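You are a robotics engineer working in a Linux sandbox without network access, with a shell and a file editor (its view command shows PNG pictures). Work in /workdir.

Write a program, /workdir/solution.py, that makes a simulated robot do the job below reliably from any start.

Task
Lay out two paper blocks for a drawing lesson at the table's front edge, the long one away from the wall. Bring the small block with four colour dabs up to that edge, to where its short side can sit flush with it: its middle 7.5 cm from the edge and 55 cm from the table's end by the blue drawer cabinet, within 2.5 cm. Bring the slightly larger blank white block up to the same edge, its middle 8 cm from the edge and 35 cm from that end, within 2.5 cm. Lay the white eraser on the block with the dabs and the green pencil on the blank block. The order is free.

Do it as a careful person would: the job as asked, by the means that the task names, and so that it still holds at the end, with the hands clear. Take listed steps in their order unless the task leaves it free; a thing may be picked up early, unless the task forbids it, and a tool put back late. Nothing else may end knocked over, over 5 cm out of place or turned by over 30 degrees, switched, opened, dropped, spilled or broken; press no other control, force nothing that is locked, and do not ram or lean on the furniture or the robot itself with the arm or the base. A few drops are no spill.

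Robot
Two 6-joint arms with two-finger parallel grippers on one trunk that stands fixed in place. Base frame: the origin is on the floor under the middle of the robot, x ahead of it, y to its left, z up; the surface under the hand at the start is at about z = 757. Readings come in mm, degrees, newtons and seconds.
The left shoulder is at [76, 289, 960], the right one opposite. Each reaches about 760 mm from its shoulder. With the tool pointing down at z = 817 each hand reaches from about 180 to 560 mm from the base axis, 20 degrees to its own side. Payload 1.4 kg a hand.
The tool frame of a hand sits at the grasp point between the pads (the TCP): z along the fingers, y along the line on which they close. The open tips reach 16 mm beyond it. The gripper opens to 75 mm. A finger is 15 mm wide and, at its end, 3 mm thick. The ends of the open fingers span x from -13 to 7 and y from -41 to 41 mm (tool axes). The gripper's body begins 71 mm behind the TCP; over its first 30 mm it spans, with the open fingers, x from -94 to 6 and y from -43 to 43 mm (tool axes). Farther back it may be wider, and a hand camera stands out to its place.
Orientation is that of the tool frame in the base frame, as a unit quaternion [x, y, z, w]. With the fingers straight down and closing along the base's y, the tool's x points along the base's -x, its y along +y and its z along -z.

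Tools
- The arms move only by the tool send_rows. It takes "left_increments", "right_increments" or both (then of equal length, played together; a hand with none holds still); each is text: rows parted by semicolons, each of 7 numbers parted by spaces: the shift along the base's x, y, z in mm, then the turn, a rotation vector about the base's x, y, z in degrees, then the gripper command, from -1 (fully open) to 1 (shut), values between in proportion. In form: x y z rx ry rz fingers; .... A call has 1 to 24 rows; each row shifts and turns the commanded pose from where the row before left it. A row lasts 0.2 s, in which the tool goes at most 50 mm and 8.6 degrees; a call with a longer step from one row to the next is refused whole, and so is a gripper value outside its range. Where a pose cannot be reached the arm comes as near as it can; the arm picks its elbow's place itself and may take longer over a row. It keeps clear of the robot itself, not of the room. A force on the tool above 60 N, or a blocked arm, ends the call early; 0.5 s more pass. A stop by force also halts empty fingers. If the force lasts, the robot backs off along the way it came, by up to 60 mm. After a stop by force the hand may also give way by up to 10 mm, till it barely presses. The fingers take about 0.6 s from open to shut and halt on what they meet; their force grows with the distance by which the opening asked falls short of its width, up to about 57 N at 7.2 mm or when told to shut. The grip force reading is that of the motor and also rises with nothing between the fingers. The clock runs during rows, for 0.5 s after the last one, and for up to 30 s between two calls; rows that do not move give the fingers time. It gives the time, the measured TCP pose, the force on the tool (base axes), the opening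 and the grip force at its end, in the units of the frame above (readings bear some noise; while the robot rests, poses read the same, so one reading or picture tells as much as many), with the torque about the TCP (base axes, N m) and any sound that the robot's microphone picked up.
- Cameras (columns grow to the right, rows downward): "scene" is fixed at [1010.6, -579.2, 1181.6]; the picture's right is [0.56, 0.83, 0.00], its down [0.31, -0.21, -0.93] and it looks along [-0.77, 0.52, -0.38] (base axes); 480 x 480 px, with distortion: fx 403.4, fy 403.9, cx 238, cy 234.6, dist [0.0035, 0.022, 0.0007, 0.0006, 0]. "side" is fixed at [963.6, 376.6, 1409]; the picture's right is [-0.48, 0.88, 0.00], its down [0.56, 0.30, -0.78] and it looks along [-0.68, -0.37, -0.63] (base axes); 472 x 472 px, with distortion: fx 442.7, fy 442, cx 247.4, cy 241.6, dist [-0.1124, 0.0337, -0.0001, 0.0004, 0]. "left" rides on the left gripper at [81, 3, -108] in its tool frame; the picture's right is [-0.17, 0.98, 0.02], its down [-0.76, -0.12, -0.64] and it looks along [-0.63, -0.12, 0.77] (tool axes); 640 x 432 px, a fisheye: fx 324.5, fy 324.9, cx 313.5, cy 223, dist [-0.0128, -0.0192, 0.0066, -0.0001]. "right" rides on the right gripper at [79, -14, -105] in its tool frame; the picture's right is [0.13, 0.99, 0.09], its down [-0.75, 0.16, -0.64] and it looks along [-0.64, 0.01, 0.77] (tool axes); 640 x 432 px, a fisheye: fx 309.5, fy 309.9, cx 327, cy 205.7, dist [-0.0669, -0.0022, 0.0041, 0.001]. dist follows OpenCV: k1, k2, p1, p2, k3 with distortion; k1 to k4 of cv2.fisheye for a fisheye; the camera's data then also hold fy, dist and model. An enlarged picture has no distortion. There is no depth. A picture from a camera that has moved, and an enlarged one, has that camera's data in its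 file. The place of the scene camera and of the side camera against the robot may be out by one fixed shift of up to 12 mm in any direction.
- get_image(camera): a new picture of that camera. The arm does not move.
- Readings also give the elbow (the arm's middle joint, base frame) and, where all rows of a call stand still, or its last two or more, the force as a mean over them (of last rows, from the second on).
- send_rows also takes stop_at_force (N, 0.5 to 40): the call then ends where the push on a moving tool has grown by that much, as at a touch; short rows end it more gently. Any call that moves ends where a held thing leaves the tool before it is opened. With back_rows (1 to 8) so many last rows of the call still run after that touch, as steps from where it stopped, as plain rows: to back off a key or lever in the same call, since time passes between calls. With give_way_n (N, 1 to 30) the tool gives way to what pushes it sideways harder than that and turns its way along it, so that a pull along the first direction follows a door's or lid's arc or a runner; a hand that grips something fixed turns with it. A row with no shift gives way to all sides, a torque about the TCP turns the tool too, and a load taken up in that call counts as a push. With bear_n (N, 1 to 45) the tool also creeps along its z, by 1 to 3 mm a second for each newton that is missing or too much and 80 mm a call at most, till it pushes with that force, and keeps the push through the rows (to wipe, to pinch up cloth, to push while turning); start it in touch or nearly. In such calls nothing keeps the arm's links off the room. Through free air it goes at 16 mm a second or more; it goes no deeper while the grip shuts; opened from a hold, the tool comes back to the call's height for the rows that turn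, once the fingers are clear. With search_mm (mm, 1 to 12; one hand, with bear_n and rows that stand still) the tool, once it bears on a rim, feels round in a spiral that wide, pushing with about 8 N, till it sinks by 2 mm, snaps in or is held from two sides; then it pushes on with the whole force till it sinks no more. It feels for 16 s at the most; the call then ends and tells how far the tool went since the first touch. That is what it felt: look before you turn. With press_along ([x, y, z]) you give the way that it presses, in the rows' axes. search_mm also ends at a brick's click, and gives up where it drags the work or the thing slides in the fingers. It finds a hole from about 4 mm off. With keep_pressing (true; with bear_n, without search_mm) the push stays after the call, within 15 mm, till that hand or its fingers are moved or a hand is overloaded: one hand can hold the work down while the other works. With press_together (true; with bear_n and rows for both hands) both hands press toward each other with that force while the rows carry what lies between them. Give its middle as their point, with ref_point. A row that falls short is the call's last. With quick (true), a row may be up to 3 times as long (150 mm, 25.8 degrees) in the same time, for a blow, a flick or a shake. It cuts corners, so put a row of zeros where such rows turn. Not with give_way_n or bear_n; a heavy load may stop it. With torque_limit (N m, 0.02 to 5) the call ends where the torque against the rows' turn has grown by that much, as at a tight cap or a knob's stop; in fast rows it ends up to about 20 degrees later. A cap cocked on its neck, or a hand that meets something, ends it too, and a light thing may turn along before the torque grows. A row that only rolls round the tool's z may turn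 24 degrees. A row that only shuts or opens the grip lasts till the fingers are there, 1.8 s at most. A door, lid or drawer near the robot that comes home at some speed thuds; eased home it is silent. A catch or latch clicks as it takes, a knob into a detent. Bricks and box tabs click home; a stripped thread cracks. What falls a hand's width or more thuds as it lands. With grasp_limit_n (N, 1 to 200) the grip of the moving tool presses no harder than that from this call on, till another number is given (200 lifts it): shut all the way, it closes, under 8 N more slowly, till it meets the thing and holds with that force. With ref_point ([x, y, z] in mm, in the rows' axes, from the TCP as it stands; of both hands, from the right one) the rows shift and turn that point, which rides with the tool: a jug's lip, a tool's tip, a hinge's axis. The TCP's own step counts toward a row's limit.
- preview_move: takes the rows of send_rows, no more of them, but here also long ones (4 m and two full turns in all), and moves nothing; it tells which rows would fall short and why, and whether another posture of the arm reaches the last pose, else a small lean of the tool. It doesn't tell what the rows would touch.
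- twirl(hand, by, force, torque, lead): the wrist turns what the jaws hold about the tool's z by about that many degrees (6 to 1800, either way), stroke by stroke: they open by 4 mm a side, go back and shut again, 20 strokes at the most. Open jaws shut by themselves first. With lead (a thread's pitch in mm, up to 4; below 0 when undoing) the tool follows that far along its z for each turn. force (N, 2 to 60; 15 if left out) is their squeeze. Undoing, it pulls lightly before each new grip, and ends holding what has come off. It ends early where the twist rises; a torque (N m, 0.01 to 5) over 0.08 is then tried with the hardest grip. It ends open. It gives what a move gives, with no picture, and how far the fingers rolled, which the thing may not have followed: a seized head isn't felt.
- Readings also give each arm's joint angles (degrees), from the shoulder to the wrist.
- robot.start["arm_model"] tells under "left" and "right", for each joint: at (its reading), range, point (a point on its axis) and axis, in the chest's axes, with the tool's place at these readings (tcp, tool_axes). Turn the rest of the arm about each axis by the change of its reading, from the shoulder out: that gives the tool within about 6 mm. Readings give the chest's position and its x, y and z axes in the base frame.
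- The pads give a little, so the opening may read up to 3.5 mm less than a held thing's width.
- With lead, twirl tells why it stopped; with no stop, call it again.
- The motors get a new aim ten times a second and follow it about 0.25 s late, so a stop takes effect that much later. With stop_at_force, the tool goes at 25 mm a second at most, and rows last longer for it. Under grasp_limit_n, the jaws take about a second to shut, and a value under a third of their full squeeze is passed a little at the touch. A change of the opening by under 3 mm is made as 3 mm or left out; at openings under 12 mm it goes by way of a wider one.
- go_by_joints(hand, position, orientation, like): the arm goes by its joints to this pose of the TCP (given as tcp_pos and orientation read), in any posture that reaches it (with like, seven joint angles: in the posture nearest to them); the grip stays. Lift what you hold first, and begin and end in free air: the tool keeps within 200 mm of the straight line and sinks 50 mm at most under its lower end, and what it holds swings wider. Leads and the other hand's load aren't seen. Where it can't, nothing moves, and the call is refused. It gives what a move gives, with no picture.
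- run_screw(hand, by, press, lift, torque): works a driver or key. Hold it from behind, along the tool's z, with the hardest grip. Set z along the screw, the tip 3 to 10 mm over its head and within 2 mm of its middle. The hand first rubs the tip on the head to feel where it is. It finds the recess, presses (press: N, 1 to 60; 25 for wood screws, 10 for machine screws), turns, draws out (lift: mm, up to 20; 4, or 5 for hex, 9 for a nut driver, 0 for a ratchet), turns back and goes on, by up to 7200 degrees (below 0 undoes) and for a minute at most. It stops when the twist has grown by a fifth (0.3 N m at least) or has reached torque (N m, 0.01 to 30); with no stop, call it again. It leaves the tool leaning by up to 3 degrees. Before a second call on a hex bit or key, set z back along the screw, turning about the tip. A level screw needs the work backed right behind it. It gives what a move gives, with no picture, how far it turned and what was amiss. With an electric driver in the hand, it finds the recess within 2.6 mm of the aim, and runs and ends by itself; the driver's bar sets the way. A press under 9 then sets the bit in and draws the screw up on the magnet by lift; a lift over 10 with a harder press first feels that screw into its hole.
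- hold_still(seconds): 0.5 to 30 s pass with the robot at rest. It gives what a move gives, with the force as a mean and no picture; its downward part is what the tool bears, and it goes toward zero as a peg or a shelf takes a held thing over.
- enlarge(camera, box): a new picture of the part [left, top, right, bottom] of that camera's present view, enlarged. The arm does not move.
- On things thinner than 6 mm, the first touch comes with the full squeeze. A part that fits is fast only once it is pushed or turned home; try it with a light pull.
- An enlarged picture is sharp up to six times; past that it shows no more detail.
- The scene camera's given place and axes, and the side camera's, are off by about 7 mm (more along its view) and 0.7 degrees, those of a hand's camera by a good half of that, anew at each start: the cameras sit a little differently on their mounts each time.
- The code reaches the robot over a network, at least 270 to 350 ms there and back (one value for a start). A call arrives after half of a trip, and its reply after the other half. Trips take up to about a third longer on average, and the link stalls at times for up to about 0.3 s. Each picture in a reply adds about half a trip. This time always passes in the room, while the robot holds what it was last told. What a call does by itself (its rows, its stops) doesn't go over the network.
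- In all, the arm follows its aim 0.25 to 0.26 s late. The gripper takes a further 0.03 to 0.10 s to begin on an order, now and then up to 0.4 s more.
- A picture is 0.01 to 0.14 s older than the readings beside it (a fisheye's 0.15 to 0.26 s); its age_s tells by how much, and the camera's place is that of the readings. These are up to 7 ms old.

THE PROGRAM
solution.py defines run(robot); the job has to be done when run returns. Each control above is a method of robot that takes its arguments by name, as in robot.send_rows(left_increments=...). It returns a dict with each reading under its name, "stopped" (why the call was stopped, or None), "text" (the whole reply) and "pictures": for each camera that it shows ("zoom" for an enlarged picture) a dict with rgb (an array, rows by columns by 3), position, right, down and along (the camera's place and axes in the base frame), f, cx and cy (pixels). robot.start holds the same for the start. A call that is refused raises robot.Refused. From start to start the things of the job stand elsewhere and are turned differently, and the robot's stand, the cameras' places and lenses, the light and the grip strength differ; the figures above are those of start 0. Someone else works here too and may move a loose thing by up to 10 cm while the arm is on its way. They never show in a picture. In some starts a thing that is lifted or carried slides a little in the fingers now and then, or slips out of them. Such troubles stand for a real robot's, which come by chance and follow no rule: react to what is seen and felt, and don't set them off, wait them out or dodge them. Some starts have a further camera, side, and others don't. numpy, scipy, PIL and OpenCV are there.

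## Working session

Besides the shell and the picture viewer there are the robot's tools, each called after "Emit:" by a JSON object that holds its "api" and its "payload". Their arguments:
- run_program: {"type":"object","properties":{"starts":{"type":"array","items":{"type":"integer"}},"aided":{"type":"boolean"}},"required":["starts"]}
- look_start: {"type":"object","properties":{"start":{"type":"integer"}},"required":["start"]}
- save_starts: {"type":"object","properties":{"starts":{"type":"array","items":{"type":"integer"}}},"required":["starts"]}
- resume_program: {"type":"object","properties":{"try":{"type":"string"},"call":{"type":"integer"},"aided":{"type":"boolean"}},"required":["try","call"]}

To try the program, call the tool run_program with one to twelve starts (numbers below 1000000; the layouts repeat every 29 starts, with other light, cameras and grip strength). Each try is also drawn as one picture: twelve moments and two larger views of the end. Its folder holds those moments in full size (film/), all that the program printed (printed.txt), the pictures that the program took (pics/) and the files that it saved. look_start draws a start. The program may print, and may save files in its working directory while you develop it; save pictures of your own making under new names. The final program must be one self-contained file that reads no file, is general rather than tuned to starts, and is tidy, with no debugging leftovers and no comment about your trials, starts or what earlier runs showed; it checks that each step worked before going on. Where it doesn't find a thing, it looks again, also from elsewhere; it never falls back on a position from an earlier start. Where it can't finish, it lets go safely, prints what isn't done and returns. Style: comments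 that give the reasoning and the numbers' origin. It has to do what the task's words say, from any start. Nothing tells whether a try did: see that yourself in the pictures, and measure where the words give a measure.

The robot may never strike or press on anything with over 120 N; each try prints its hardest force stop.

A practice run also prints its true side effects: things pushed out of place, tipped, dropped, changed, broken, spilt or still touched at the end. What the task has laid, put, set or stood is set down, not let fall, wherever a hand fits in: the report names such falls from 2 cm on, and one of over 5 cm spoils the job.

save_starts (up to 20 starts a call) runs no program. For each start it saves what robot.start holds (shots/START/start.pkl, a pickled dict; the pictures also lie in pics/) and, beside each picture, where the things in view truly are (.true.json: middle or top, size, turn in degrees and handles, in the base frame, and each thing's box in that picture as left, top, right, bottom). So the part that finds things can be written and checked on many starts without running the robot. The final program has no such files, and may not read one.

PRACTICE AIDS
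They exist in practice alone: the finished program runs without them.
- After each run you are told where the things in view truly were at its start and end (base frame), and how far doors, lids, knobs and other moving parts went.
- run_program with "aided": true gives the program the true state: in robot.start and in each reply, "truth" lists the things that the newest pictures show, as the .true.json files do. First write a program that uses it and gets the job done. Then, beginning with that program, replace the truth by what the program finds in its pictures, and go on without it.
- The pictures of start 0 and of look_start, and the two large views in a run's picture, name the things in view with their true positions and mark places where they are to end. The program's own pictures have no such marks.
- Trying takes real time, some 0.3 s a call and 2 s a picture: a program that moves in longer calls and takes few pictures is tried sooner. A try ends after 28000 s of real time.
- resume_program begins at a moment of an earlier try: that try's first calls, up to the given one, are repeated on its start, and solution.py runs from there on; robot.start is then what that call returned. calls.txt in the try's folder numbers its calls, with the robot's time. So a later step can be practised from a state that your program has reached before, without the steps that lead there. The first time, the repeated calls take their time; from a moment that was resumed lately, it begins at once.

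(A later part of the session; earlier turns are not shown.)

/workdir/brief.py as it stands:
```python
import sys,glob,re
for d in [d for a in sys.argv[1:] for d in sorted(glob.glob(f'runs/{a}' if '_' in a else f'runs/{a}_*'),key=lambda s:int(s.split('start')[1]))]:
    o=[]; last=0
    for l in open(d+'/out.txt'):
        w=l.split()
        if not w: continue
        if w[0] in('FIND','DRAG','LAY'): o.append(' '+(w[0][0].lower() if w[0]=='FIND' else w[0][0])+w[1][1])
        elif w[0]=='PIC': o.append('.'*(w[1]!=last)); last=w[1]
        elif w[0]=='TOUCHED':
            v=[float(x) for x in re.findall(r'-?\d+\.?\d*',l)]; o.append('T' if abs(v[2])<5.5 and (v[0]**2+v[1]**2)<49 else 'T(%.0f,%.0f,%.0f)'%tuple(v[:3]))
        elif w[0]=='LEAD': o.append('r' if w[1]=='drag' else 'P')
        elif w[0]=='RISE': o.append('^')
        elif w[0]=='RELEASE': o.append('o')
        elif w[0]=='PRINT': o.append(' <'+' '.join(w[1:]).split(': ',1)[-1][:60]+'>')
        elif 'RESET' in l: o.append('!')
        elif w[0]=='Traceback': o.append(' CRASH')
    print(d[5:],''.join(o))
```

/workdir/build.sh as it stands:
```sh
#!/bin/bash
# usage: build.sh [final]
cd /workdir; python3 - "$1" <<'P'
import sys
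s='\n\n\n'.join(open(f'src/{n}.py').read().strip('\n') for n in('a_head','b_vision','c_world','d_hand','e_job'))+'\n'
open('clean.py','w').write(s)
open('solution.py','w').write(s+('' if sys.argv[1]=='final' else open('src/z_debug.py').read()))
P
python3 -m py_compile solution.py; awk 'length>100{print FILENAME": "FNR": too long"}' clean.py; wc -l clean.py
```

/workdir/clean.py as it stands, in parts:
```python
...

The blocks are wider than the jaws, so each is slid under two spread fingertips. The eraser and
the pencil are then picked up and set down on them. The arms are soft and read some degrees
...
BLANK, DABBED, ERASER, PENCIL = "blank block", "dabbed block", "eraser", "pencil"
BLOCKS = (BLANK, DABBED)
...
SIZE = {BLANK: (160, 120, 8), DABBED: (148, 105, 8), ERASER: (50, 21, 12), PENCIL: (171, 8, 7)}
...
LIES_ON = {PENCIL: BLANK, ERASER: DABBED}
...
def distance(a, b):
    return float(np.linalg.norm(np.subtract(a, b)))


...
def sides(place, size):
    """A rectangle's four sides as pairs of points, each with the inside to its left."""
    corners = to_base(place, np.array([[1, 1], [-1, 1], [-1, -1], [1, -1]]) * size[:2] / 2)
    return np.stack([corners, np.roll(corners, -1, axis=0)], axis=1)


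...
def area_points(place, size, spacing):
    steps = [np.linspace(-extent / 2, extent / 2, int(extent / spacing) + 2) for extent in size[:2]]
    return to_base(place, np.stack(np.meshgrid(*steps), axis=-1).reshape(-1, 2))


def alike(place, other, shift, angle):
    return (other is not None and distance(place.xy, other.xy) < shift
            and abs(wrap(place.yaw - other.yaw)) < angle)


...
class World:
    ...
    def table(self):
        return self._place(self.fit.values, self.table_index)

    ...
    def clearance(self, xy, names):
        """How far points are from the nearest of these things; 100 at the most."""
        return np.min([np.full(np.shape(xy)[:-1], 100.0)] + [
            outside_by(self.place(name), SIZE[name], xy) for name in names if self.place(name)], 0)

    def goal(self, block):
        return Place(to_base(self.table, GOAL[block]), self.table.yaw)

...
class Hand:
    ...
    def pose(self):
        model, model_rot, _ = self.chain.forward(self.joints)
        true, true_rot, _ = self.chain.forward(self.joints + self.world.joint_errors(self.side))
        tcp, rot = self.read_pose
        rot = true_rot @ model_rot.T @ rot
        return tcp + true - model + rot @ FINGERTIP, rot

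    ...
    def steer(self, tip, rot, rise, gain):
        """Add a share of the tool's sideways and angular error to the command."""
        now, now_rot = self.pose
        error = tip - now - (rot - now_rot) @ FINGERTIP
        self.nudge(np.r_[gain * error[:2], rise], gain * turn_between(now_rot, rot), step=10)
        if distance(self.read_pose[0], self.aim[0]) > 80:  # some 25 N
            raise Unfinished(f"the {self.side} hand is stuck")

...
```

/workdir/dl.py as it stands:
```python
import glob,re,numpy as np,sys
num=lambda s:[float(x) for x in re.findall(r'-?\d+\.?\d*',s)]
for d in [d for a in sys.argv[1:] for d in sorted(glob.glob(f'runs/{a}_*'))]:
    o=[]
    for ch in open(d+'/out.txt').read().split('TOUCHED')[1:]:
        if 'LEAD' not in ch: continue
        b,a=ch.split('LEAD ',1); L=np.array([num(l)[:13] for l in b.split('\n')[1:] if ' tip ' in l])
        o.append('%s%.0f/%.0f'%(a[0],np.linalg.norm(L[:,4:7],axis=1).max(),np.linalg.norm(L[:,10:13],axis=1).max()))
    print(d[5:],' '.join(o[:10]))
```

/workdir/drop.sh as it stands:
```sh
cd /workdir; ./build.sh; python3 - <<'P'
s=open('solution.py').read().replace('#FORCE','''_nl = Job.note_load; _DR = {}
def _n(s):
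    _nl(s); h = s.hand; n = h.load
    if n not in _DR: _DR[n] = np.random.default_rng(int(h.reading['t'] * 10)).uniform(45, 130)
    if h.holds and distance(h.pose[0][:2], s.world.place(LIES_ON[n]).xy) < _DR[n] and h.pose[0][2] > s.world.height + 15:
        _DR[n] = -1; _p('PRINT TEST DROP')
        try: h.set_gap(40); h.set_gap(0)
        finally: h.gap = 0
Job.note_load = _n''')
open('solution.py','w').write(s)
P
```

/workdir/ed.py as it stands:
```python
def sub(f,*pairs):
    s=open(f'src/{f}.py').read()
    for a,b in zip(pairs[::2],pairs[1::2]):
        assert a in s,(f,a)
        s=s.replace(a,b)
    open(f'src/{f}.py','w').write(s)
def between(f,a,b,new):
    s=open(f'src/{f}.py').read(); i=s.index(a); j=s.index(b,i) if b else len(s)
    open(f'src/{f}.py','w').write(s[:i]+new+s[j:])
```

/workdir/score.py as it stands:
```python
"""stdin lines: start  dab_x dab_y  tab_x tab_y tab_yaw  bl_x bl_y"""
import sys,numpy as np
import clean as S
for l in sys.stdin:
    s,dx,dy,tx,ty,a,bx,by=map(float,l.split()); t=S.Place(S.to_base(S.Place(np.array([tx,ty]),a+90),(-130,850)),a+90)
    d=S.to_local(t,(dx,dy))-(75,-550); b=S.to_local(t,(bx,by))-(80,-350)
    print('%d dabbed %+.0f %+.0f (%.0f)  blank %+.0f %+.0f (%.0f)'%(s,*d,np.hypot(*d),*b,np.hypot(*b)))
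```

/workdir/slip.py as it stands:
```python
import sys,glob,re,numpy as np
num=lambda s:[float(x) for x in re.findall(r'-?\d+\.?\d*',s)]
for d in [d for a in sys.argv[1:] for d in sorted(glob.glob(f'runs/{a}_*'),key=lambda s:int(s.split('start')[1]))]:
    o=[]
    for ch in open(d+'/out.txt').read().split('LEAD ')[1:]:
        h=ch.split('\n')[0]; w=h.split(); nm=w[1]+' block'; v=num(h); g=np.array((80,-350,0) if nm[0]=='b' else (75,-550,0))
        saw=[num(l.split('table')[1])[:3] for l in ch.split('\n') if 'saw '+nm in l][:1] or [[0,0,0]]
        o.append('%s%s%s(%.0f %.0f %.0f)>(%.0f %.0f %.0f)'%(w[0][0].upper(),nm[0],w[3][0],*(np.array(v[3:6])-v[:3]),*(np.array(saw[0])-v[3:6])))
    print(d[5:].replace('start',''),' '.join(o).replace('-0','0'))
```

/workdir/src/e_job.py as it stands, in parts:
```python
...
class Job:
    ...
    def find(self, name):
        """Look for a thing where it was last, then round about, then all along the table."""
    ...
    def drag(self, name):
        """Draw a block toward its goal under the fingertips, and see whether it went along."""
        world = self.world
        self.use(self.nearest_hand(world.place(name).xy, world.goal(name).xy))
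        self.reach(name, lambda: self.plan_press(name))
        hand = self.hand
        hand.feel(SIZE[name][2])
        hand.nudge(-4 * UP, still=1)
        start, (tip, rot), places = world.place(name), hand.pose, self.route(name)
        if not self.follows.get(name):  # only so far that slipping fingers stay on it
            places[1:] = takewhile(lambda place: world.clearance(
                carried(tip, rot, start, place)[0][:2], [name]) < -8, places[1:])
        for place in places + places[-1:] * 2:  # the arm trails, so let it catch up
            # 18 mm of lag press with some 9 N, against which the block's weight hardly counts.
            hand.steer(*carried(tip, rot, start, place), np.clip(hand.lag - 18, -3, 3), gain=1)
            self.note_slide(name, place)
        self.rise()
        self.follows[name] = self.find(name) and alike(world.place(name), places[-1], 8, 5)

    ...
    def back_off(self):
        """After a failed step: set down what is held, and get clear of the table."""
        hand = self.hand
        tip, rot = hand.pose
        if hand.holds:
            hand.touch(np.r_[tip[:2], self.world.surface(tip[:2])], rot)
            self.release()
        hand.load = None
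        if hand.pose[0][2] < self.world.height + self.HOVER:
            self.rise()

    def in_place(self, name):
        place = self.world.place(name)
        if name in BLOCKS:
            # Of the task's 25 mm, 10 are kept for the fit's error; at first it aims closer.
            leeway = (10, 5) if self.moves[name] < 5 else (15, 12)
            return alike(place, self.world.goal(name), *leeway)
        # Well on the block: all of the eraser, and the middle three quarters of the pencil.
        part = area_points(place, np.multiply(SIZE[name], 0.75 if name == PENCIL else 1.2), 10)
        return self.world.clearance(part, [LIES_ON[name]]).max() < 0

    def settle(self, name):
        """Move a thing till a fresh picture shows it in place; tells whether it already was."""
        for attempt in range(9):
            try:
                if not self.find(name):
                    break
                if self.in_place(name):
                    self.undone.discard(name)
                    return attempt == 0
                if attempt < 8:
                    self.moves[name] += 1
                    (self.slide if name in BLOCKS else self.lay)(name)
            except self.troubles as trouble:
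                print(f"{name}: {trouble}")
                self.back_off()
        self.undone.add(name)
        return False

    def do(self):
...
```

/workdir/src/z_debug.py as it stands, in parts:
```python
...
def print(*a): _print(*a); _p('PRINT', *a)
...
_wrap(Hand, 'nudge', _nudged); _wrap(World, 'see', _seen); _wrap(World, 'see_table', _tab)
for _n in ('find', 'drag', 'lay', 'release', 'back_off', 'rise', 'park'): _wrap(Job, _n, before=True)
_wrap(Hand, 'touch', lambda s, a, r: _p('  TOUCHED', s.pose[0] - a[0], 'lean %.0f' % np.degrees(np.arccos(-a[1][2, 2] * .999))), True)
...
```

```bash
cd /workdir && python3 - <<'P'
from ed import *
sub('d_hand','> 80:  # some 25 N','> 70:  # a drag takes 20 to 60 mm of lag')
sub('e_job','''< -8, places[1:])
''','''< -8, places[1:])
        self.follows[name] = False  # also if the hand gets stuck on the way
''')
between('e_job','    def in_place(self','    def settle','''    def in_place(self, name):
        """Whether a thing lies as asked; for its first moves the aim is stricter than needed."""
        world, place, strict = self.world, self.world.place(name), self.moves[name] < 5
        if name in BLOCKS:  # of the task's 25 mm, 10 are kept for the fit's error
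            return alike(place, world.goal(name), *((10, 5) if strict else (15, 12)))
        if strict and distance(place.xy, world.place(LIES_ON[name]).xy) > 22:
            return False
        # Well on the block: all of the eraser, and the middle three quarters of the pencil.
        part = area_points(place, np.multiply(SIZE[name], 0.75 if name == PENCIL else 1.2), 10)
        return world.clearance(part, [LIES_ON[name]]).max() < 0

''')
P
python3 - <<'P'
import glob,re,numpy as np
num=lambda s:[float(x) for x in re.findall(r'-?\d+\.?\d*',s)]
E={'eraser':[],'pencil':[]}
for d in glob.glob('runs/01[0-5]_*'):
    last={}; rel=set(); cur=None
    for l in open(d+'/out.txt'):
        if l.startswith('LAY'): cur=l.split()[1].strip('[]')
        if l.startswith('RELEASE'): rel.add(cur)
        if l.startswith('FIND'): f=l.split()[1].strip('[]')
        if ' saw ' in l:
            n=l.split()[1]; last[n]=np.array(num(l.split('table')[1])[:2])
            if n in rel and n==f: E[n].append(np.linalg.norm(last[n]-last['dabbed' if n=='eraser' else 'blank']))
for n in E: print(n,len(E[n]),np.percentile(E[n],[50,90,99,100]).round())
P
bash drop.sh
```

```text
eraser 92 [ 5.  9. 11. 11.]
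pencil 92 [3. 6. 9. 9.]
1272 clean.py
```

Emit:
{"api": "run_program", "payload": {"starts": [49,48,52,55,56,59,60,61]}}

```text
start 49: the program ran to its end; ended at 469 s after 330 calls; force stops 0; side effects: none; picture: runs/017_start49/film.png
truly, at the start (base frame, mm): postcard block middle [389.0, -178.0, 756.0], turned -91.0 degrees; painting table front top [354.0, -395.0, 752.0], turned -91.0 degrees; sketch block middle [399.0, 96.0, 756.0], turned -91.0 degrees; eraser middle [422.0, -360.0, 758.0], turned -113.0 degrees; sketching pencil middle [320.0, 327.0, 755.0], turned 86.0 degrees; round brush middle [566.0, -357.0, 766.0], turned 84.0 degrees
truly, at the end (base frame, mm): postcard block middle [302.0, -93.0, 756.0], turned -91.0 degrees; painting table front top [354.0, -395.0, 752.0], turned -91.0 degrees; sketch block middle [316.0, 98.0, 756.0], turned -92.0 degrees; eraser middle [300.0, -98.0, 766.0], turned 179.0 degrees; sketching pencil middle [327.0, 94.0, 763.0], turned -35.0 degrees; round brush middle [566.0, -357.0, 766.0], turned 84.0 degrees
truly, parts that move: sketchbook cover turns from 0 (shut) to 180 (open) degrees: 180 at the start, 180 to 180 on the way, 180 at the end; painted page turns from 0 (shut) to 180 (open) degrees: -0 at the start, -0 to -0 on the way, -0 at the end
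eraser: the eraser is not in the jaws
pencil: the pencil is not in the jaws

start 48: the program ran to its end; ended at 393 s after 287 calls; force stops 0; side effects: none; picture: runs/017_start48/film.png
truly, at the start (base frame, mm): postcard block middle [479.0, -117.0, 758.0], turned -91.0 degrees; painting table front top [377.0, -402.0, 754.0], turned -93.0 degrees; sketch block middle [467.0, 85.0, 758.0], turned -93.0 degrees; eraser middle [416.0, -264.0, 760.0], turned 161.0 degrees; sketching pencil middle [454.0, 291.0, 757.0], turned 129.0 degrees; round brush middle [583.0, -388.0, 768.0], turned 87.0 degrees; crimson paint pan middle [605.0, -567.0, 762.0], turned -102.0 degrees; ochre yellow paint pan middle [596.0, -610.0, 762.0], turned -102.0 degrees
truly, at the end (base frame, mm): postcard block middle [338.0, -97.0, 758.0], turned -93.0 degrees; painting table front top [377.0, -402.0, 754.0], turned -93.0 degrees; sketch block middle [356.0, 101.0, 758.0], turned -93.0 degrees; eraser middle [339.0, -100.0, 768.0], turned 178.0 degrees; sketching pencil middle [344.0, 107.0, 765.0], turned 144.0 degrees; round brush middle [583.0, -388.0, 768.0], turned 87.0 degrees
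truly, parts that move: sketchbook cover turns from 0 (shut) to 180 (open) degrees: 180 at the start, 180 to 180 on the way, 180 at the end; painted page turns from 0 (shut) to 180 (open) degrees: -0 at the start, -0 to -0 on the way, -0 at the end
eraser: the eraser is not in the jaws
pencil: the pencil is not in the jaws

start 52: the program ran to its end; ended at 442 s after 317 calls; force stops 0; side effects: none; picture: runs/017_start52/film.png
truly, at the start (base frame, mm): postcard block middle [456.0, -38.0, 760.0], turned -92.0 degrees; painting table front top [396.0, -282.0, 756.0], turned -86.0 degrees; sketch block middle [417.0, 232.0, 760.0], turned -86.0 degrees; eraser middle [521.0, -206.0, 762.0], turned 100.0 degrees; sketching pencil middle [383.0, 354.0, 759.0], turned 28.0 degrees; forest green paint pan middle [624.0, -481.0, 764.0], turned -97.0 degrees; white paint pan middle [619.0, -525.0, 764.0], turned -97.0 degrees; ochre yellow paint pan middle [630.0, -437.0, 764.0], turned -97.0 degrees; crimson paint pan middle [635.0, -393.0, 764.0], turned -97.0 degrees; pine green paint pan middle [651.0, -486.0, 764.0], turned -97.0 degrees; blue grey paint pan middle [645.0, -531.0, 764.0], turned -97.0 degrees; lemon yellow paint pan middle [657.0, -440.0, 764.0], turned -97.0 degrees; rose madder paint pan middle [662.0, -395.0, 764.0], turned -97.0 degrees; round brush middle [576.0, -224.0, 771.0], turned 93.0 degrees; black paint pan middle [678.0, -490.0, 764.0], turned -97.0 degrees; raw umber paint pan middle [673.0, -534.0, 764.0], turned -97.0 degrees
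truly, at the end (base frame, mm): postcard block middle [326.0, 15.0, 760.0], turned -85.0 degrees; painting table front top [396.0, -282.0, 756.0], turned -86.0 degrees; sketch block middle [309.0, 210.0, 760.0], turned -85.0 degrees; eraser middle [325.0, 16.0, 770.0], turned 93.0 degrees; sketching pencil middle [311.0, 210.0, 767.0], turned -28.0 degrees; round brush middle [576.0, -224.0, 771.0], turned 93.0 degrees; crimson paint pan middle [635.0, -393.0, 764.0], turned -97.0 degrees; ochre yellow paint pan middle [630.0, -437.0, 764.0], turned -97.0 degrees
truly, parts that move: sketchbook cover turns from 0 (shut) to 180 (open) degrees: 180 at the start, 180 to 180 on the way, 180 at the end; painted page turns from 0 (shut) to 180 (open) degrees: -0 at the start, -0 to -0 on the way, -0 at the end
eraser: the eraser is not in the jaws
pencil: the pencil is not in the jaws

start 55: the program ran to its end; ended at 406 s after 296 calls; force stops 0; side effects: none; picture: runs/017_start55/film.png
truly, at the start (base frame, mm): postcard block middle [428.0, -193.0, 761.0], turned -95.0 degrees; painting table front top [365.0, -394.0, 757.0], turned -95.0 degrees; sketch block middle [476.0, 74.0, 761.0], turned -95.0 degrees; eraser middle [500.0, -329.0, 763.0], turned -75.0 degrees; sketching pencil middle [462.0, 315.0, 760.0], turned 143.0 degrees; round brush middle [584.0, -364.0, 772.0], turned 80.0 degrees; sketchbook cover middle [760.0, -158.0, 759.0], turned to 180.0 degrees (shut 0.0, open 180.0)
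truly, at the end (base frame, mm): postcard block middle [340.0, -91.0, 761.0], turned -96.0 degrees; painting table front top [365.0, -394.0, 757.0], turned -95.0 degrees; sketch block middle [366.0, 109.0, 761.0], turned -95.0 degrees; eraser middle [336.0, -89.0, 771.0], turned 1.0 degrees; sketching pencil middle [353.0, 112.0, 768.0], turned 142.0 degrees; round brush middle [584.0, -364.0, 772.0], turned 80.0 degrees
truly, parts that move: sketchbook cover turns from 0 (shut) to 180 (open) degrees: 180 at the start, 180 to 180 on the way, 180 at the end; painted page turns from 0 (shut) to 180 (open) degrees: -0 at the start, -0 to -0 on the way, -0 at the end
eraser: the eraser is not in the jaws
pencil: the pencil is not in the jaws

start 56: the program ran to its end; ended at 432 s after 301 calls; force stops 0; side effects: none; picture: runs/017_start56/film.png
truly, at the start (base frame, mm): postcard block middle [439.0, -122.0, 762.0], turned -84.0 degrees; painting table front top [412.0, -341.0, 758.0], turned -84.0 degrees; sketch block middle [391.0, 195.0, 762.0], turned -84.0 degrees; eraser middle [330.0, -206.0, 764.0], turned 18.0 degrees; sketching pencil middle [436.0, 357.0, 762.0], turned -121.0 degrees; round brush middle [612.0, -293.0, 773.0], turned 97.0 degrees; crimson paint pan middle [668.0, -467.0, 767.0], turned -93.0 degrees
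truly, at the end (base frame, mm): postcard block middle [329.0, -49.0, 762.0], turned -83.0 degrees; painting table front top [412.0, -341.0, 758.0], turned -84.0 degrees; sketch block middle [307.0, 152.0, 762.0], turned -84.0 degrees; eraser middle [326.0, -50.0, 772.0], turned 7.0 degrees; sketching pencil middle [299.0, 159.0, 770.0], turned 153.0 degrees; round brush middle [612.0, -293.0, 773.0], turned 97.0 degrees
truly, parts that move: sketchbook cover turns from 0 (shut) to 180 (open) degrees: 180 at the start, 180 to 180 on the way, 180 at the end; painted page turns from 0 (shut) to 180 (open) degrees: -0 at the start, -0 to -0 on the way, -0 at the end
eraser: the eraser is not in the jaws
pencil: the pencil is not in the jaws

start 59: the program ran to its end; ended at 398 s after 289 calls; force stops 0; side effects: none; picture: runs/017_start59/film.png
truly, at the start (base frame, mm): postcard block middle [455.0, -42.0, 766.0], turned -83.0 degrees; painting table front top [456.0, -338.0, 762.0], turned -83.0 degrees; sketch block middle [497.0, 138.0, 766.0], turned -87.0 degrees; eraser middle [377.0, -192.0, 768.0], turned 27.0 degrees; sketching pencil middle [476.0, 389.0, 765.0], turned -31.0 degrees; round brush middle [656.0, -288.0, 777.0], turned 97.0 degrees
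truly, at the end (base frame, mm): postcard block middle [369.0, -43.0, 766.0], turned -83.0 degrees; painting table front top [456.0, -338.0, 762.0], turned -83.0 degrees; sketch block middle [352.0, 149.0, 766.0], turned -84.0 degrees; eraser middle [365.0, -47.0, 776.0], turned 6.0 degrees; sketching pencil middle [353.0, 149.0, 773.0], turned -27.0 degrees
truly, parts that move: sketchbook cover turns from 0 (shut) to 180 (open) degrees: 180 at the start, 180 to 180 on the way, 180 at the end; painted page turns from 0 (shut) to 180 (open) degrees: -0 at the start, -0 to -0 on the way, -0 at the end
eraser: the eraser is not in the jaws
pencil: the pencil is not in the jaws

start 60: the program ran to its end; ended at 406 s after 278 calls; force stops 0; side effects: none; picture: runs/017_start60/film.png
truly, at the start (base frame, mm): postcard block middle [439.0, -21.0, 766.0], turned -84.0 degrees; painting table front top [429.0, -311.0, 762.0], turned -84.0 degrees; sketch block middle [394.0, 159.0, 766.0], turned -84.0 degrees; eraser middle [456.0, -356.0, 768.0], turned -85.0 degrees; sketching pencil middle [422.0, 408.0, 765.0], turned -69.0 degrees; round brush middle [610.0, -251.0, 777.0], turned 91.0 degrees; crimson paint pan middle [652.0, -471.0, 770.0], turned -75.0 degrees
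truly, at the end (base frame, mm): postcard block middle [343.0, -18.0, 766.0], turned -83.0 degrees; painting table front top [429.0, -311.0, 762.0], turned -84.0 degrees; sketch block middle [328.0, 181.0, 766.0], turned -84.0 degrees; eraser middle [340.0, -22.0, 776.0], turned 5.0 degrees; sketching pencil middle [329.0, 175.0, 773.0], turned -27.0 degrees; round brush middle [610.0, -251.0, 777.0], turned 91.0 degrees
truly, parts that move: sketchbook cover turns from 0 (shut) to 180 (open) degrees: 180 at the start, 180 to 180 on the way, 180 at the end; painted page turns from 0 (shut) to 180 (open) degrees: -0 at the start, -0 to -0 on the way, -0 at the end
eraser: the eraser is not in the jaws
pencil: the pencil is not in the jaws

start 61: the program ran to its end; ended at 485 s after 326 calls; force stops 0; side effects: none; picture: runs/017_start61/film.png
truly, at the start (base frame, mm): postcard block middle [429.0, -84.0, 773.0], turned -96.0 degrees; painting table front top [358.0, -358.0, 769.0], turned -96.0 degrees; sketch block middle [461.0, 176.0, 773.0], turned -96.0 degrees; eraser middle [320.0, -278.0, 775.0], turned 32.0 degrees; sketching pencil middle [461.0, 348.0, 773.0], turned 128.0 degrees; crimson paint pan middle [582.0, -529.0, 778.0], turned -102.0 degrees; ochre yellow paint pan middle [573.0, -573.0, 778.0], turned -102.0 degrees; forest green paint pan middle [564.0, -617.0, 778.0], turned -102.0 degrees; round brush middle [541.0, -315.0, 784.0], turned 80.0 degrees; rose madder paint pan middle [609.0, -533.0, 778.0], turned -102.0 degrees; white paint pan middle [555.0, -660.0, 778.0], turned -102.0 degrees; lemon yellow paint pan middle [600.0, -578.0, 778.0], turned -102.0 degrees; pine green paint pan middle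 [590.0, -623.0, 778.0], turned -102.0 degrees; blue grey paint pan middle [581.0, -668.0, 778.0], turned -102.0 degrees; carmine paint pan middle [635.0, -541.0, 778.0], turned -102.0 degrees; olive green paint pan middle [626.0, -585.0, 778.0], turned -102.0 degrees
truly, at the end (base frame, mm): postcard block middle [338.0, -53.0, 773.0], turned -96.0 degrees; painting table front top [358.0, -358.0, 769.0], turned -96.0 degrees; sketch block middle [368.0, 145.0, 773.0], turned -97.0 degrees; eraser middle [338.0, -53.0, 783.0], turned 84.0 degrees; sketching pencil middle [355.0, 155.0, 781.0], turned 140.0 degrees; round brush middle [541.0, -315.0, 784.0], turned 80.0 degrees; crimson paint pan middle [582.0, -529.0, 778.0], turned -102.0 degrees
truly, parts that move: painted page turns from 0 (shut) to 180 (open) degrees: -0 at the start, -0 to -0 on the way, -0 at the end; sketchbook cover turns from 0 (shut) to 180 (open) degrees: 180 at the start, 180 to 180 on the way, 180 at the end
eraser: the eraser is not in the jaws
pencil: the pencil is not in the jaws
```

```bash
cd /workdir && python3 score.py <<'E'
49 302 -93 354 -395 -91 316 98
48 338 -97 377 -402 -93 356 101
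52 326 15 396 -282 -86 309 210
55 340 -91 365 -394 -95 366 109
56 329 -49 412 -341 -84 307 152
59 369 -43 456 -338 -83 352 149
60 343 -18 429 -311 -84 328 181
61 338 -53 358 -358 -96 368 145
E
python3 brief.py 017 | sed 's/<TEST DROP> <the [a-z]* is not in the jaws>/<drop>/g'; python3 slip.py 017; python3 dl.py 017
```

```text
49 dabbed -2 +1 (2)  blank +3 -8 (8)
48 dabbed +0 +3 (3)  blank +3 +1 (3)
52 dabbed +6 +1 (6)  blank -2 -3 (4)
55 dabbed +4 -0 (4)  blank +7 +1 (7)
56 dabbed +3 -1 (3)  blank -3 +1 (3)
59 dabbed +5 +3 (6)  blank +6 -4 (7)
60 dabbed +0 +0 (0)  blank +1 -0 (1)
61 dabbed +3 +1 (3)  blank +7 +1 (7)
017_start48 ..... fb. Db.T.r^ fb. fb. Db.T.r^ fb. fb. fd. Dd.T.r^ fd. fd. Dd.T.r^ fd. fd. fe. Le.T <drop>^ fe. Le.TTo fe. fp. Lp.T. <drop>^ fp. Lp.T.To fp. fb. fd. fe. fp.
017_start49 ..... fb. Db.T.r^ fb. fb.TP^ fb. fd. Dd.T.^..T.r^ fd. fd.TP^ fd.TP^ fd. fe. Le.T <drop>^ fe. Le.TTo fe. fp. Lp.T. <drop>^ fp. Lp.T.To fp. fb. fd. fe. fp.
017_start52 ..... fb. Db.T.r^ fb. fb. Db.T.r^ fb. fb. fd. Dd.T.r^ fd. fd. Dd.T.r^ fd. fd. fe. Le.T <drop>^ fe. Le.TTo fe. fp. Lp.T. <drop>^ fp. Lp.T.To fp. fb.TP^ fb. fd. fe. fp. fb. fd. fe. fp.
017_start55 ..... fb. Db.T.r^ fb. fb. Db.T.r^ fb. fb. fd. Dd.T.r^ fd. fd. Dd.T.r^ fd. fd. fe. Le.T <drop>^ fe. Le.T(5,3,8)T(-0,1,8)o fe. fp. Lp.T. <drop>^ fp. Lp.T.To fp. fb. fd. fe. fp.
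017_start56 ..... fb. Db.T.r^ fb. fb.TP^ fb.TP^ fb. fd. Dd.T.r^ fd. fd. Dd.T.r^ fd. fd. fe. Le..T <drop>^ fe. Le.TTo fe. fp. Lp.T. <drop>^ fp. Lp.T.To fp. fb. fd. fe. fp.
017_start59 ..... fb. Db.T.r^ fb. fb. Db.T.r^ fb. fb. fd. Dd.T.r^ fd. fd. Dd.T.r^ fd. fd. fe. Le.T <drop>^ fe. Le.TTo fe. fp. Lp.T. <drop>^ fp. Lp.T.To fp. fb. fd. fe. fp.
017_start60 ..... fb. Db.T.r^ fb. fb. Db.T.r^ fb. fb. fd. Dd.T.r^ fd. fd. Dd.T.r^ fd. fd. fe. Le.T <drop>^ fe. Le.TTo fe. fp. Lp.T. <drop>^ fp. Lp.T.To fp. fb. fd. fe. fp.
017_start61 ..... fb. Db.T.r^ fb. fb. Db.T.r^ fb. fb. fd. Dd.T.r^ fd. fd. Dd.T.r^ fd. fd. fe. Le.T <drop>^ fe. Le.TTo fe. fp. Lp.T. <drop>^ fp. Lp.T.To fp. fb. fd. fe. fp. Lp.T.To fp. fb. fd. fe. fp.
017_48 Dbl(-37 3 0)>(0 1 0) Dbl(-76 5 0)>(1 0 0) Ddr(-38 3 -1)>(1 0 0) Ddr(-102 6 -1)>(-1 0 0)
017_49 Dbl(-36 4 0)>(29 -4 -1) Pbl(-75 0 1)>(0 0 0) Ddr(-41 35 0)>(30 -25 0) Pdr(-101 0 0)>(-4 -4 0) Pdr(0 88 0)>(-1 -2 0)
017_52 Dbl(-48 -5 0)>(4 -1 0) Dbl(-63 -4 0)>(8 -5 0) Ddr(-36 17 2)>(3 1 0) Ddr(-98 44 4)>(1 1 0) Pbl(-9 0 0)>(-3 0 1)
017_55 Dbl(-39 8 0)>(0 0 0) Dbl(-77 17 0)>(1 -1 0) Ddr(-36 35 0)>(1 1 0) Ddr(-63 58 0)>(0 0 0)
017_56 Dbl(-45 -17 0)>(6 -6 0) Pbl(-50 0 0)>(0 0 0) Pbl(0 -12 0)>(0 2 0) Ddr(-38 32 0)>(4 -1 0) Ddr(-72 55 0)>(0 -4 1)
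017_59 Dbl(-37 9 1)>(-4 -2 -2) Dbl(-106 26 5)>(2 -4 -1) Ddr(-38 3 0)>(2 -1 0) Ddr(-52 2 0)>(-1 1 0)
017_60 Dbl(-44 19 0)>(4 -4 0) Dbl(-26 14 0)>(0 -2 0) Ddr(-36 5 0)>(1 1 0) Ddr(-61 7 0)>(0 -1 0)
017_61 Dbl(-46 -21 0)>(4 0 -1) Dbl(-50 -21 1)>(0 -2 0) Ddr(-36 8 0)>(1 3 0) Ddr(-60 9 0)>(0 1 0)
017_start48 d22/11 d23/12 d22/10 d24/13
017_start49 d53/12 p20/11 d66/15 p23/11 p49/16
017_start52 d46/15 d65/23 d26/10 d25/11 p19/6
017_start55 d22/11 d25/11 d21/12 d21/13
017_start56 d51/16 p14/9 p11/5 d35/11 d35/12
017_start59 d37/12 d50/16 d30/11 d40/13
017_start60 d52/15 d54/17 d24/11 d23/10
017_start61 d33/12 d41/14 d28/11 d28/11
```

```bash
cd /workdir && grep "FIND\|LAY\|saw pencil\|saw blank\|PIC" runs/017_start61/out.txt | tail -48 | cut -c1-100; awk '/LAY \[eraser/{n++} n==2{print} /RELEASE/&&n==2{exit}' runs/017_start55/out.txt | cut -c1-140 | head -24
```

```text
      saw pencil (417 199 -44.8) table (112 -288 -37.5) 0
   PIC 242 left edges [0] table (342 498 -7.3) 768.4 dq [ 0.8 -0.  -0.2 -2.9  0.8 -0.7]
      saw pencil (422 193 -44.3) table (118 -292 -37.0) 0
FIND [pencil] call 266
   PIC 267 left edges [0, 1] table (342 498 -7.3) 768.4 dq [ 0.8 -0.  -0.2 -2.9  0.8 -0.7]
      saw blank block (378 140 -7.4) table (81 -351 -0.1) 4
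      saw pencil (377 138 -40.3) table (80 -353 -33.0) 0
FIND [blank block] call 268
   PIC 269 left edges [0, 1] table (343 498 -7.3) 768.3 dq [ 0.8 -0.  -0.1 -2.9  0.8 -0.7]
      saw blank block (378 140 -7.5) table (81 -350 -0.1) 4
      saw pencil (378 139 -40.3) table (80 -352 -33.0) 0
FIND [dabbed block] call 270
   PIC 272 right edges [0] table (343 498 -7.3) 768.2 dq [-0.9  0.2 -0.2 -0.7  1.1  2. ]
      saw blank block (379 140 -7.5) table (81 -351 -0.2) 3
      saw pencil (358 155 -40.7) table (59 -339 -33.4) 0
FIND [eraser] call 273
   PIC 274 right edges [0] table (343 498 -7.3) 768.3 dq [-0.9  0.2 -0.2 -0.7  1.1  2. ]
      saw blank block (379 140 -7.5) table (81 -351 -0.2) 3
      saw pencil (358 155 -40.8) table (59 -338 -33.5) 0
FIND [pencil] call 275
   PIC 277 left edges [0, 1] table (343 499 -7.3) 768.2 dq [ 0.8  0.  -0.2 -2.9  0.8 -0.7]
      saw blank block (379 140 -7.6) table (81 -351 -0.2) 4
      saw pencil (360 153 -40.4) table (61 -340 -33.1) 0
LAY [pencil] call 278
   PIC 279 left edges [0] table (343 498 -7.3) 768.2 dq [ 0.8 -0.  -0.1 -2.9  0.8 -0.7]
      saw pencil (364 147 -40.1) table (66 -346 -32.8) 0
   PIC 290 left edges [0] table (343 498 -7.3) 768.2 dq [ 0.8 -0.  -0.1 -2.9  0.8 -0.7]
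      saw pencil (365 147 -39.9) table (67 -346 -32.5) 0
FIND [pencil] call 314
   PIC 315 left edges [0, 1] table (343 499 -7.3) 768.2 dq [ 0.8 -0.  -0.1 -2.9  0.8 -0.7]
      saw blank block (379 142 -7.5) table (81 -349 -0.2) 4
      saw pencil (375 144 -41.0) table (77 -347 -33.7) 0
FIND [blank block] call 316
   PIC 317 left edges [0, 1] table (343 498 -7.3) 768.1 dq [ 0.8 -0.  -0.1 -3.   0.8 -0.7]
      saw blank block (379 142 -7.5) table (81 -349 -0.2) 4
      saw pencil (374 145 -40.9) table (75 -346 -33.6) 0
FIND [dabbed block] call 318
   PIC 320 right edges [0] table (343 498 -7.3) 768.0 dq [-0.9  0.2 -0.2 -0.7  1.1  2. ]
      saw blank block (379 142 -7.5) table (82 -349 -0.2) 3
      saw pencil (371 148 -41.0) table (72 -344 -33.7) 0
FIND [eraser] call 321
   PIC 322 right edges [0] table (343 498 -7.3) 767.9 dq [-0.9  0.2 -0.2 -0.7  1.1  2. ]
      saw blank block (380 142 -7.5) table (82 -349 -0.2) 3
      saw pencil (372 147 -41.0) table (73 -345 -33.8) 0
FIND [pencil] call 323
   PIC 325 left edges [0, 1] table (343 499 -7.3) 767.8 dq [ 0.8  0.  -0.1 -3.   0.8 -0.7]
      saw blank block (380 142 -7.5) table (82 -349 -0.2) 4
      saw pencil (374 145 -40.8) table (76 -347 -33.5) 0
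LAY [eraser] call 174
     r t 236.6 tip [ 395.4 -156.3  809.5] lag [-0.2  1.1  3.3] [ 0.2 -0.5  0.4] F [1.1 1.  1.2] gap 44.1 0.1  
   PIC 175 right edges [1] table (326 467 -4.5) 756.1 dq [ 1.1 -0.5  0.1 -5.3  0.7 -3.2]
      saw eraser (397 -154 -12.0) table (119 -613 -7.5) 0
TOUCH [[ 408.  -161.3  756.1] ] call 176
     r t 239.0 tip [ 407.3 -159.5  780.7] lag [-0.8  1.6  4.3] [ 0.2 -0.7  0.4] F [0.9 0.1 1.9] gap 44.1 0.0  
     r t 240.2 tip [ 404.6 -160.7  774. ] lag [-3.7  1.6  2. ] [-0.1 -0.2  0.6] F [-7.4 -2.   1.1] gap 44.1 0.0  
     r t 241.2 tip [ 405.6 -161.1  769.2] lag [-4.7  1.6  1.3] [-0.2  0.1  0.6] F [-6.  -1.1  1.8] gap 44.1 0.0  
     r t 242.3 tip [ 408.8 -160.6  765.7] lag [-3.   2.2  1.6] [-0.2 -0.1  0.6] F [ 2.2  0.9 -0.3] gap 44.1 0.1  
     r t 243.5 tip [ 412.4 -160.3  764.4] lag [0.4 2.3 4. ] [ 0.2 -0.7  0.4] F [-5.7  0.1  2.9] gap 44.1 0.1  
     r t 244.5 tip [ 412.8 -160.2  764.4] lag [0.8 2.4 8. ] [ 0.3 -0.7  0.4] F [-4.1 -0.2  2.5] gap 44.1 0.1  
     r t 245.5 tip [ 412.8 -160.2  764.3] lag [ 0.8  2.4 11.9] [ 0.4 -0.7  0.4] F [-2.8  0.4  6.1] gap 44.1 0.1  
     r t 246.5 tip [ 413.3 -158.7  764. ] lag [ 1.3  3.8 15.6] [ 0.8 -0.8  0.2] F [-5.  -2.2  6. ] gap 44.1 0.1  
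     r t 247.6 tip [ 413.2 -158.5  763.8] lag [ 1.3  4.  19.5] [ 1.  -0.6  0.2] F [-4.8 -1.2  9. ] gap 43.9 0.0  
  TOUCHED [5.3 2.8 7.7] lean 3
     r t 251.0 tip [ 415.  -153.9  763.5] lag [ 3.1  8.2 19. ] [ 2.1 -0.9  0.2] F [-3.4 -1.3  8.6] gap 22.7 17.4  
     r t 252.2 tip [ 414.4 -152.   764.1] lag [-0.6  1.7  6.6] [ 0.6 -0.1 -0. ] F [4.3 1.2 3.9] gap 22.7 17.3  
     r t 253.3 tip [ 414.3 -152.1  764.3] lag [-0.7  1.6 -1.2] [ 0.6  0.  -0. ] F [ 4.   0.9 -0.9] gap 22.7 16.8  
     r t 254.3 tip [ 413.9 -151.8  764.4] lag [-1.   1.9 -4.1] [0.5 0.2 0.1] F [ 3.5  0.3 -2.1] gap 22.7 17.6  
     r t 255.3 tip [ 410.6 -153.9  764.8] lag [-4.1  0.  -6.4] [0.  0.9 0.1] F [-0.6 -0.8 -2.5] gap 22.7 16.7  
     r t 256.7 tip [ 413.5 -154.5  785.9] lag [-5.5 -0.6 -8.1] [-0.3  1.3  0.3] F [-4.5 -1.8 -1.4] gap 22.7 17.3  
     r t 258.2 tip [ 405.9 -132.3  790.1] lag [-1.1 -2.2 -6. ] [-0.2  0.7  0.2] F [ 1.7  0.9 -1.2] gap 22.7 16.4  
     r t 259.6 tip [ 386.5 -108.6  788.5] lag [-2.5 -2.2 -4.9] [-0.2  0.5 -0. ] F [ 0.5 -0.2 -0.4] gap 22.7 16.9  
     r t 261.0 tip [374.  -86.6 789.4] lag [-3.5 -2.1 -3.2] [-0.1  0.2  0.1] F [ 0.  -1.4 -1.3] gap 22.7 16.8  
```

```bash
cd /workdir && python3 - <<'P'
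from ed import *
sub('e_job','world.place(LIES_ON[name]).xy) > 22','world.place(LIES_ON[name]).xy) > 30',
'''            try:
                if not self.find(name):
                    break''','''            try:
                self.back_off()
                if not self.find(name):
                    break''',
'''                print(f"{name}: {trouble}")
                self.back_off()
''','''                print(f"{name}: {trouble}")
''',
'"""After a failed step: set down what is held, and get clear of the table."""','"""Set down what a failed step has left in the jaws, and get clear of the table."""',
'if hand.pose[0][2] < self.world.height + self.HOVER:','if hand.pose[0][2] < self.world.height + 0.8 * self.HOVER:')
between('a_head','The blocks are wider','"""\nfrom','''The blocks are wider than the jaws, so each is dragged under two spread fingertips or, where it
clings to the table, pushed by its sides. The eraser and the pencil are then picked up and set
down on them. A fresh picture checks each move. The arms are soft and read some degrees wrong,
so heights are found by touch, and all hand pictures go into one least-squares fit of the
table, the blocks and each arm's errors. Lengths are in mm, angles in degrees.
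''')
sub('z_debug',"'release', 'back_off', 'rise'","'release', 'rise'")
P
./build.sh
```

```text
1273 clean.py
```

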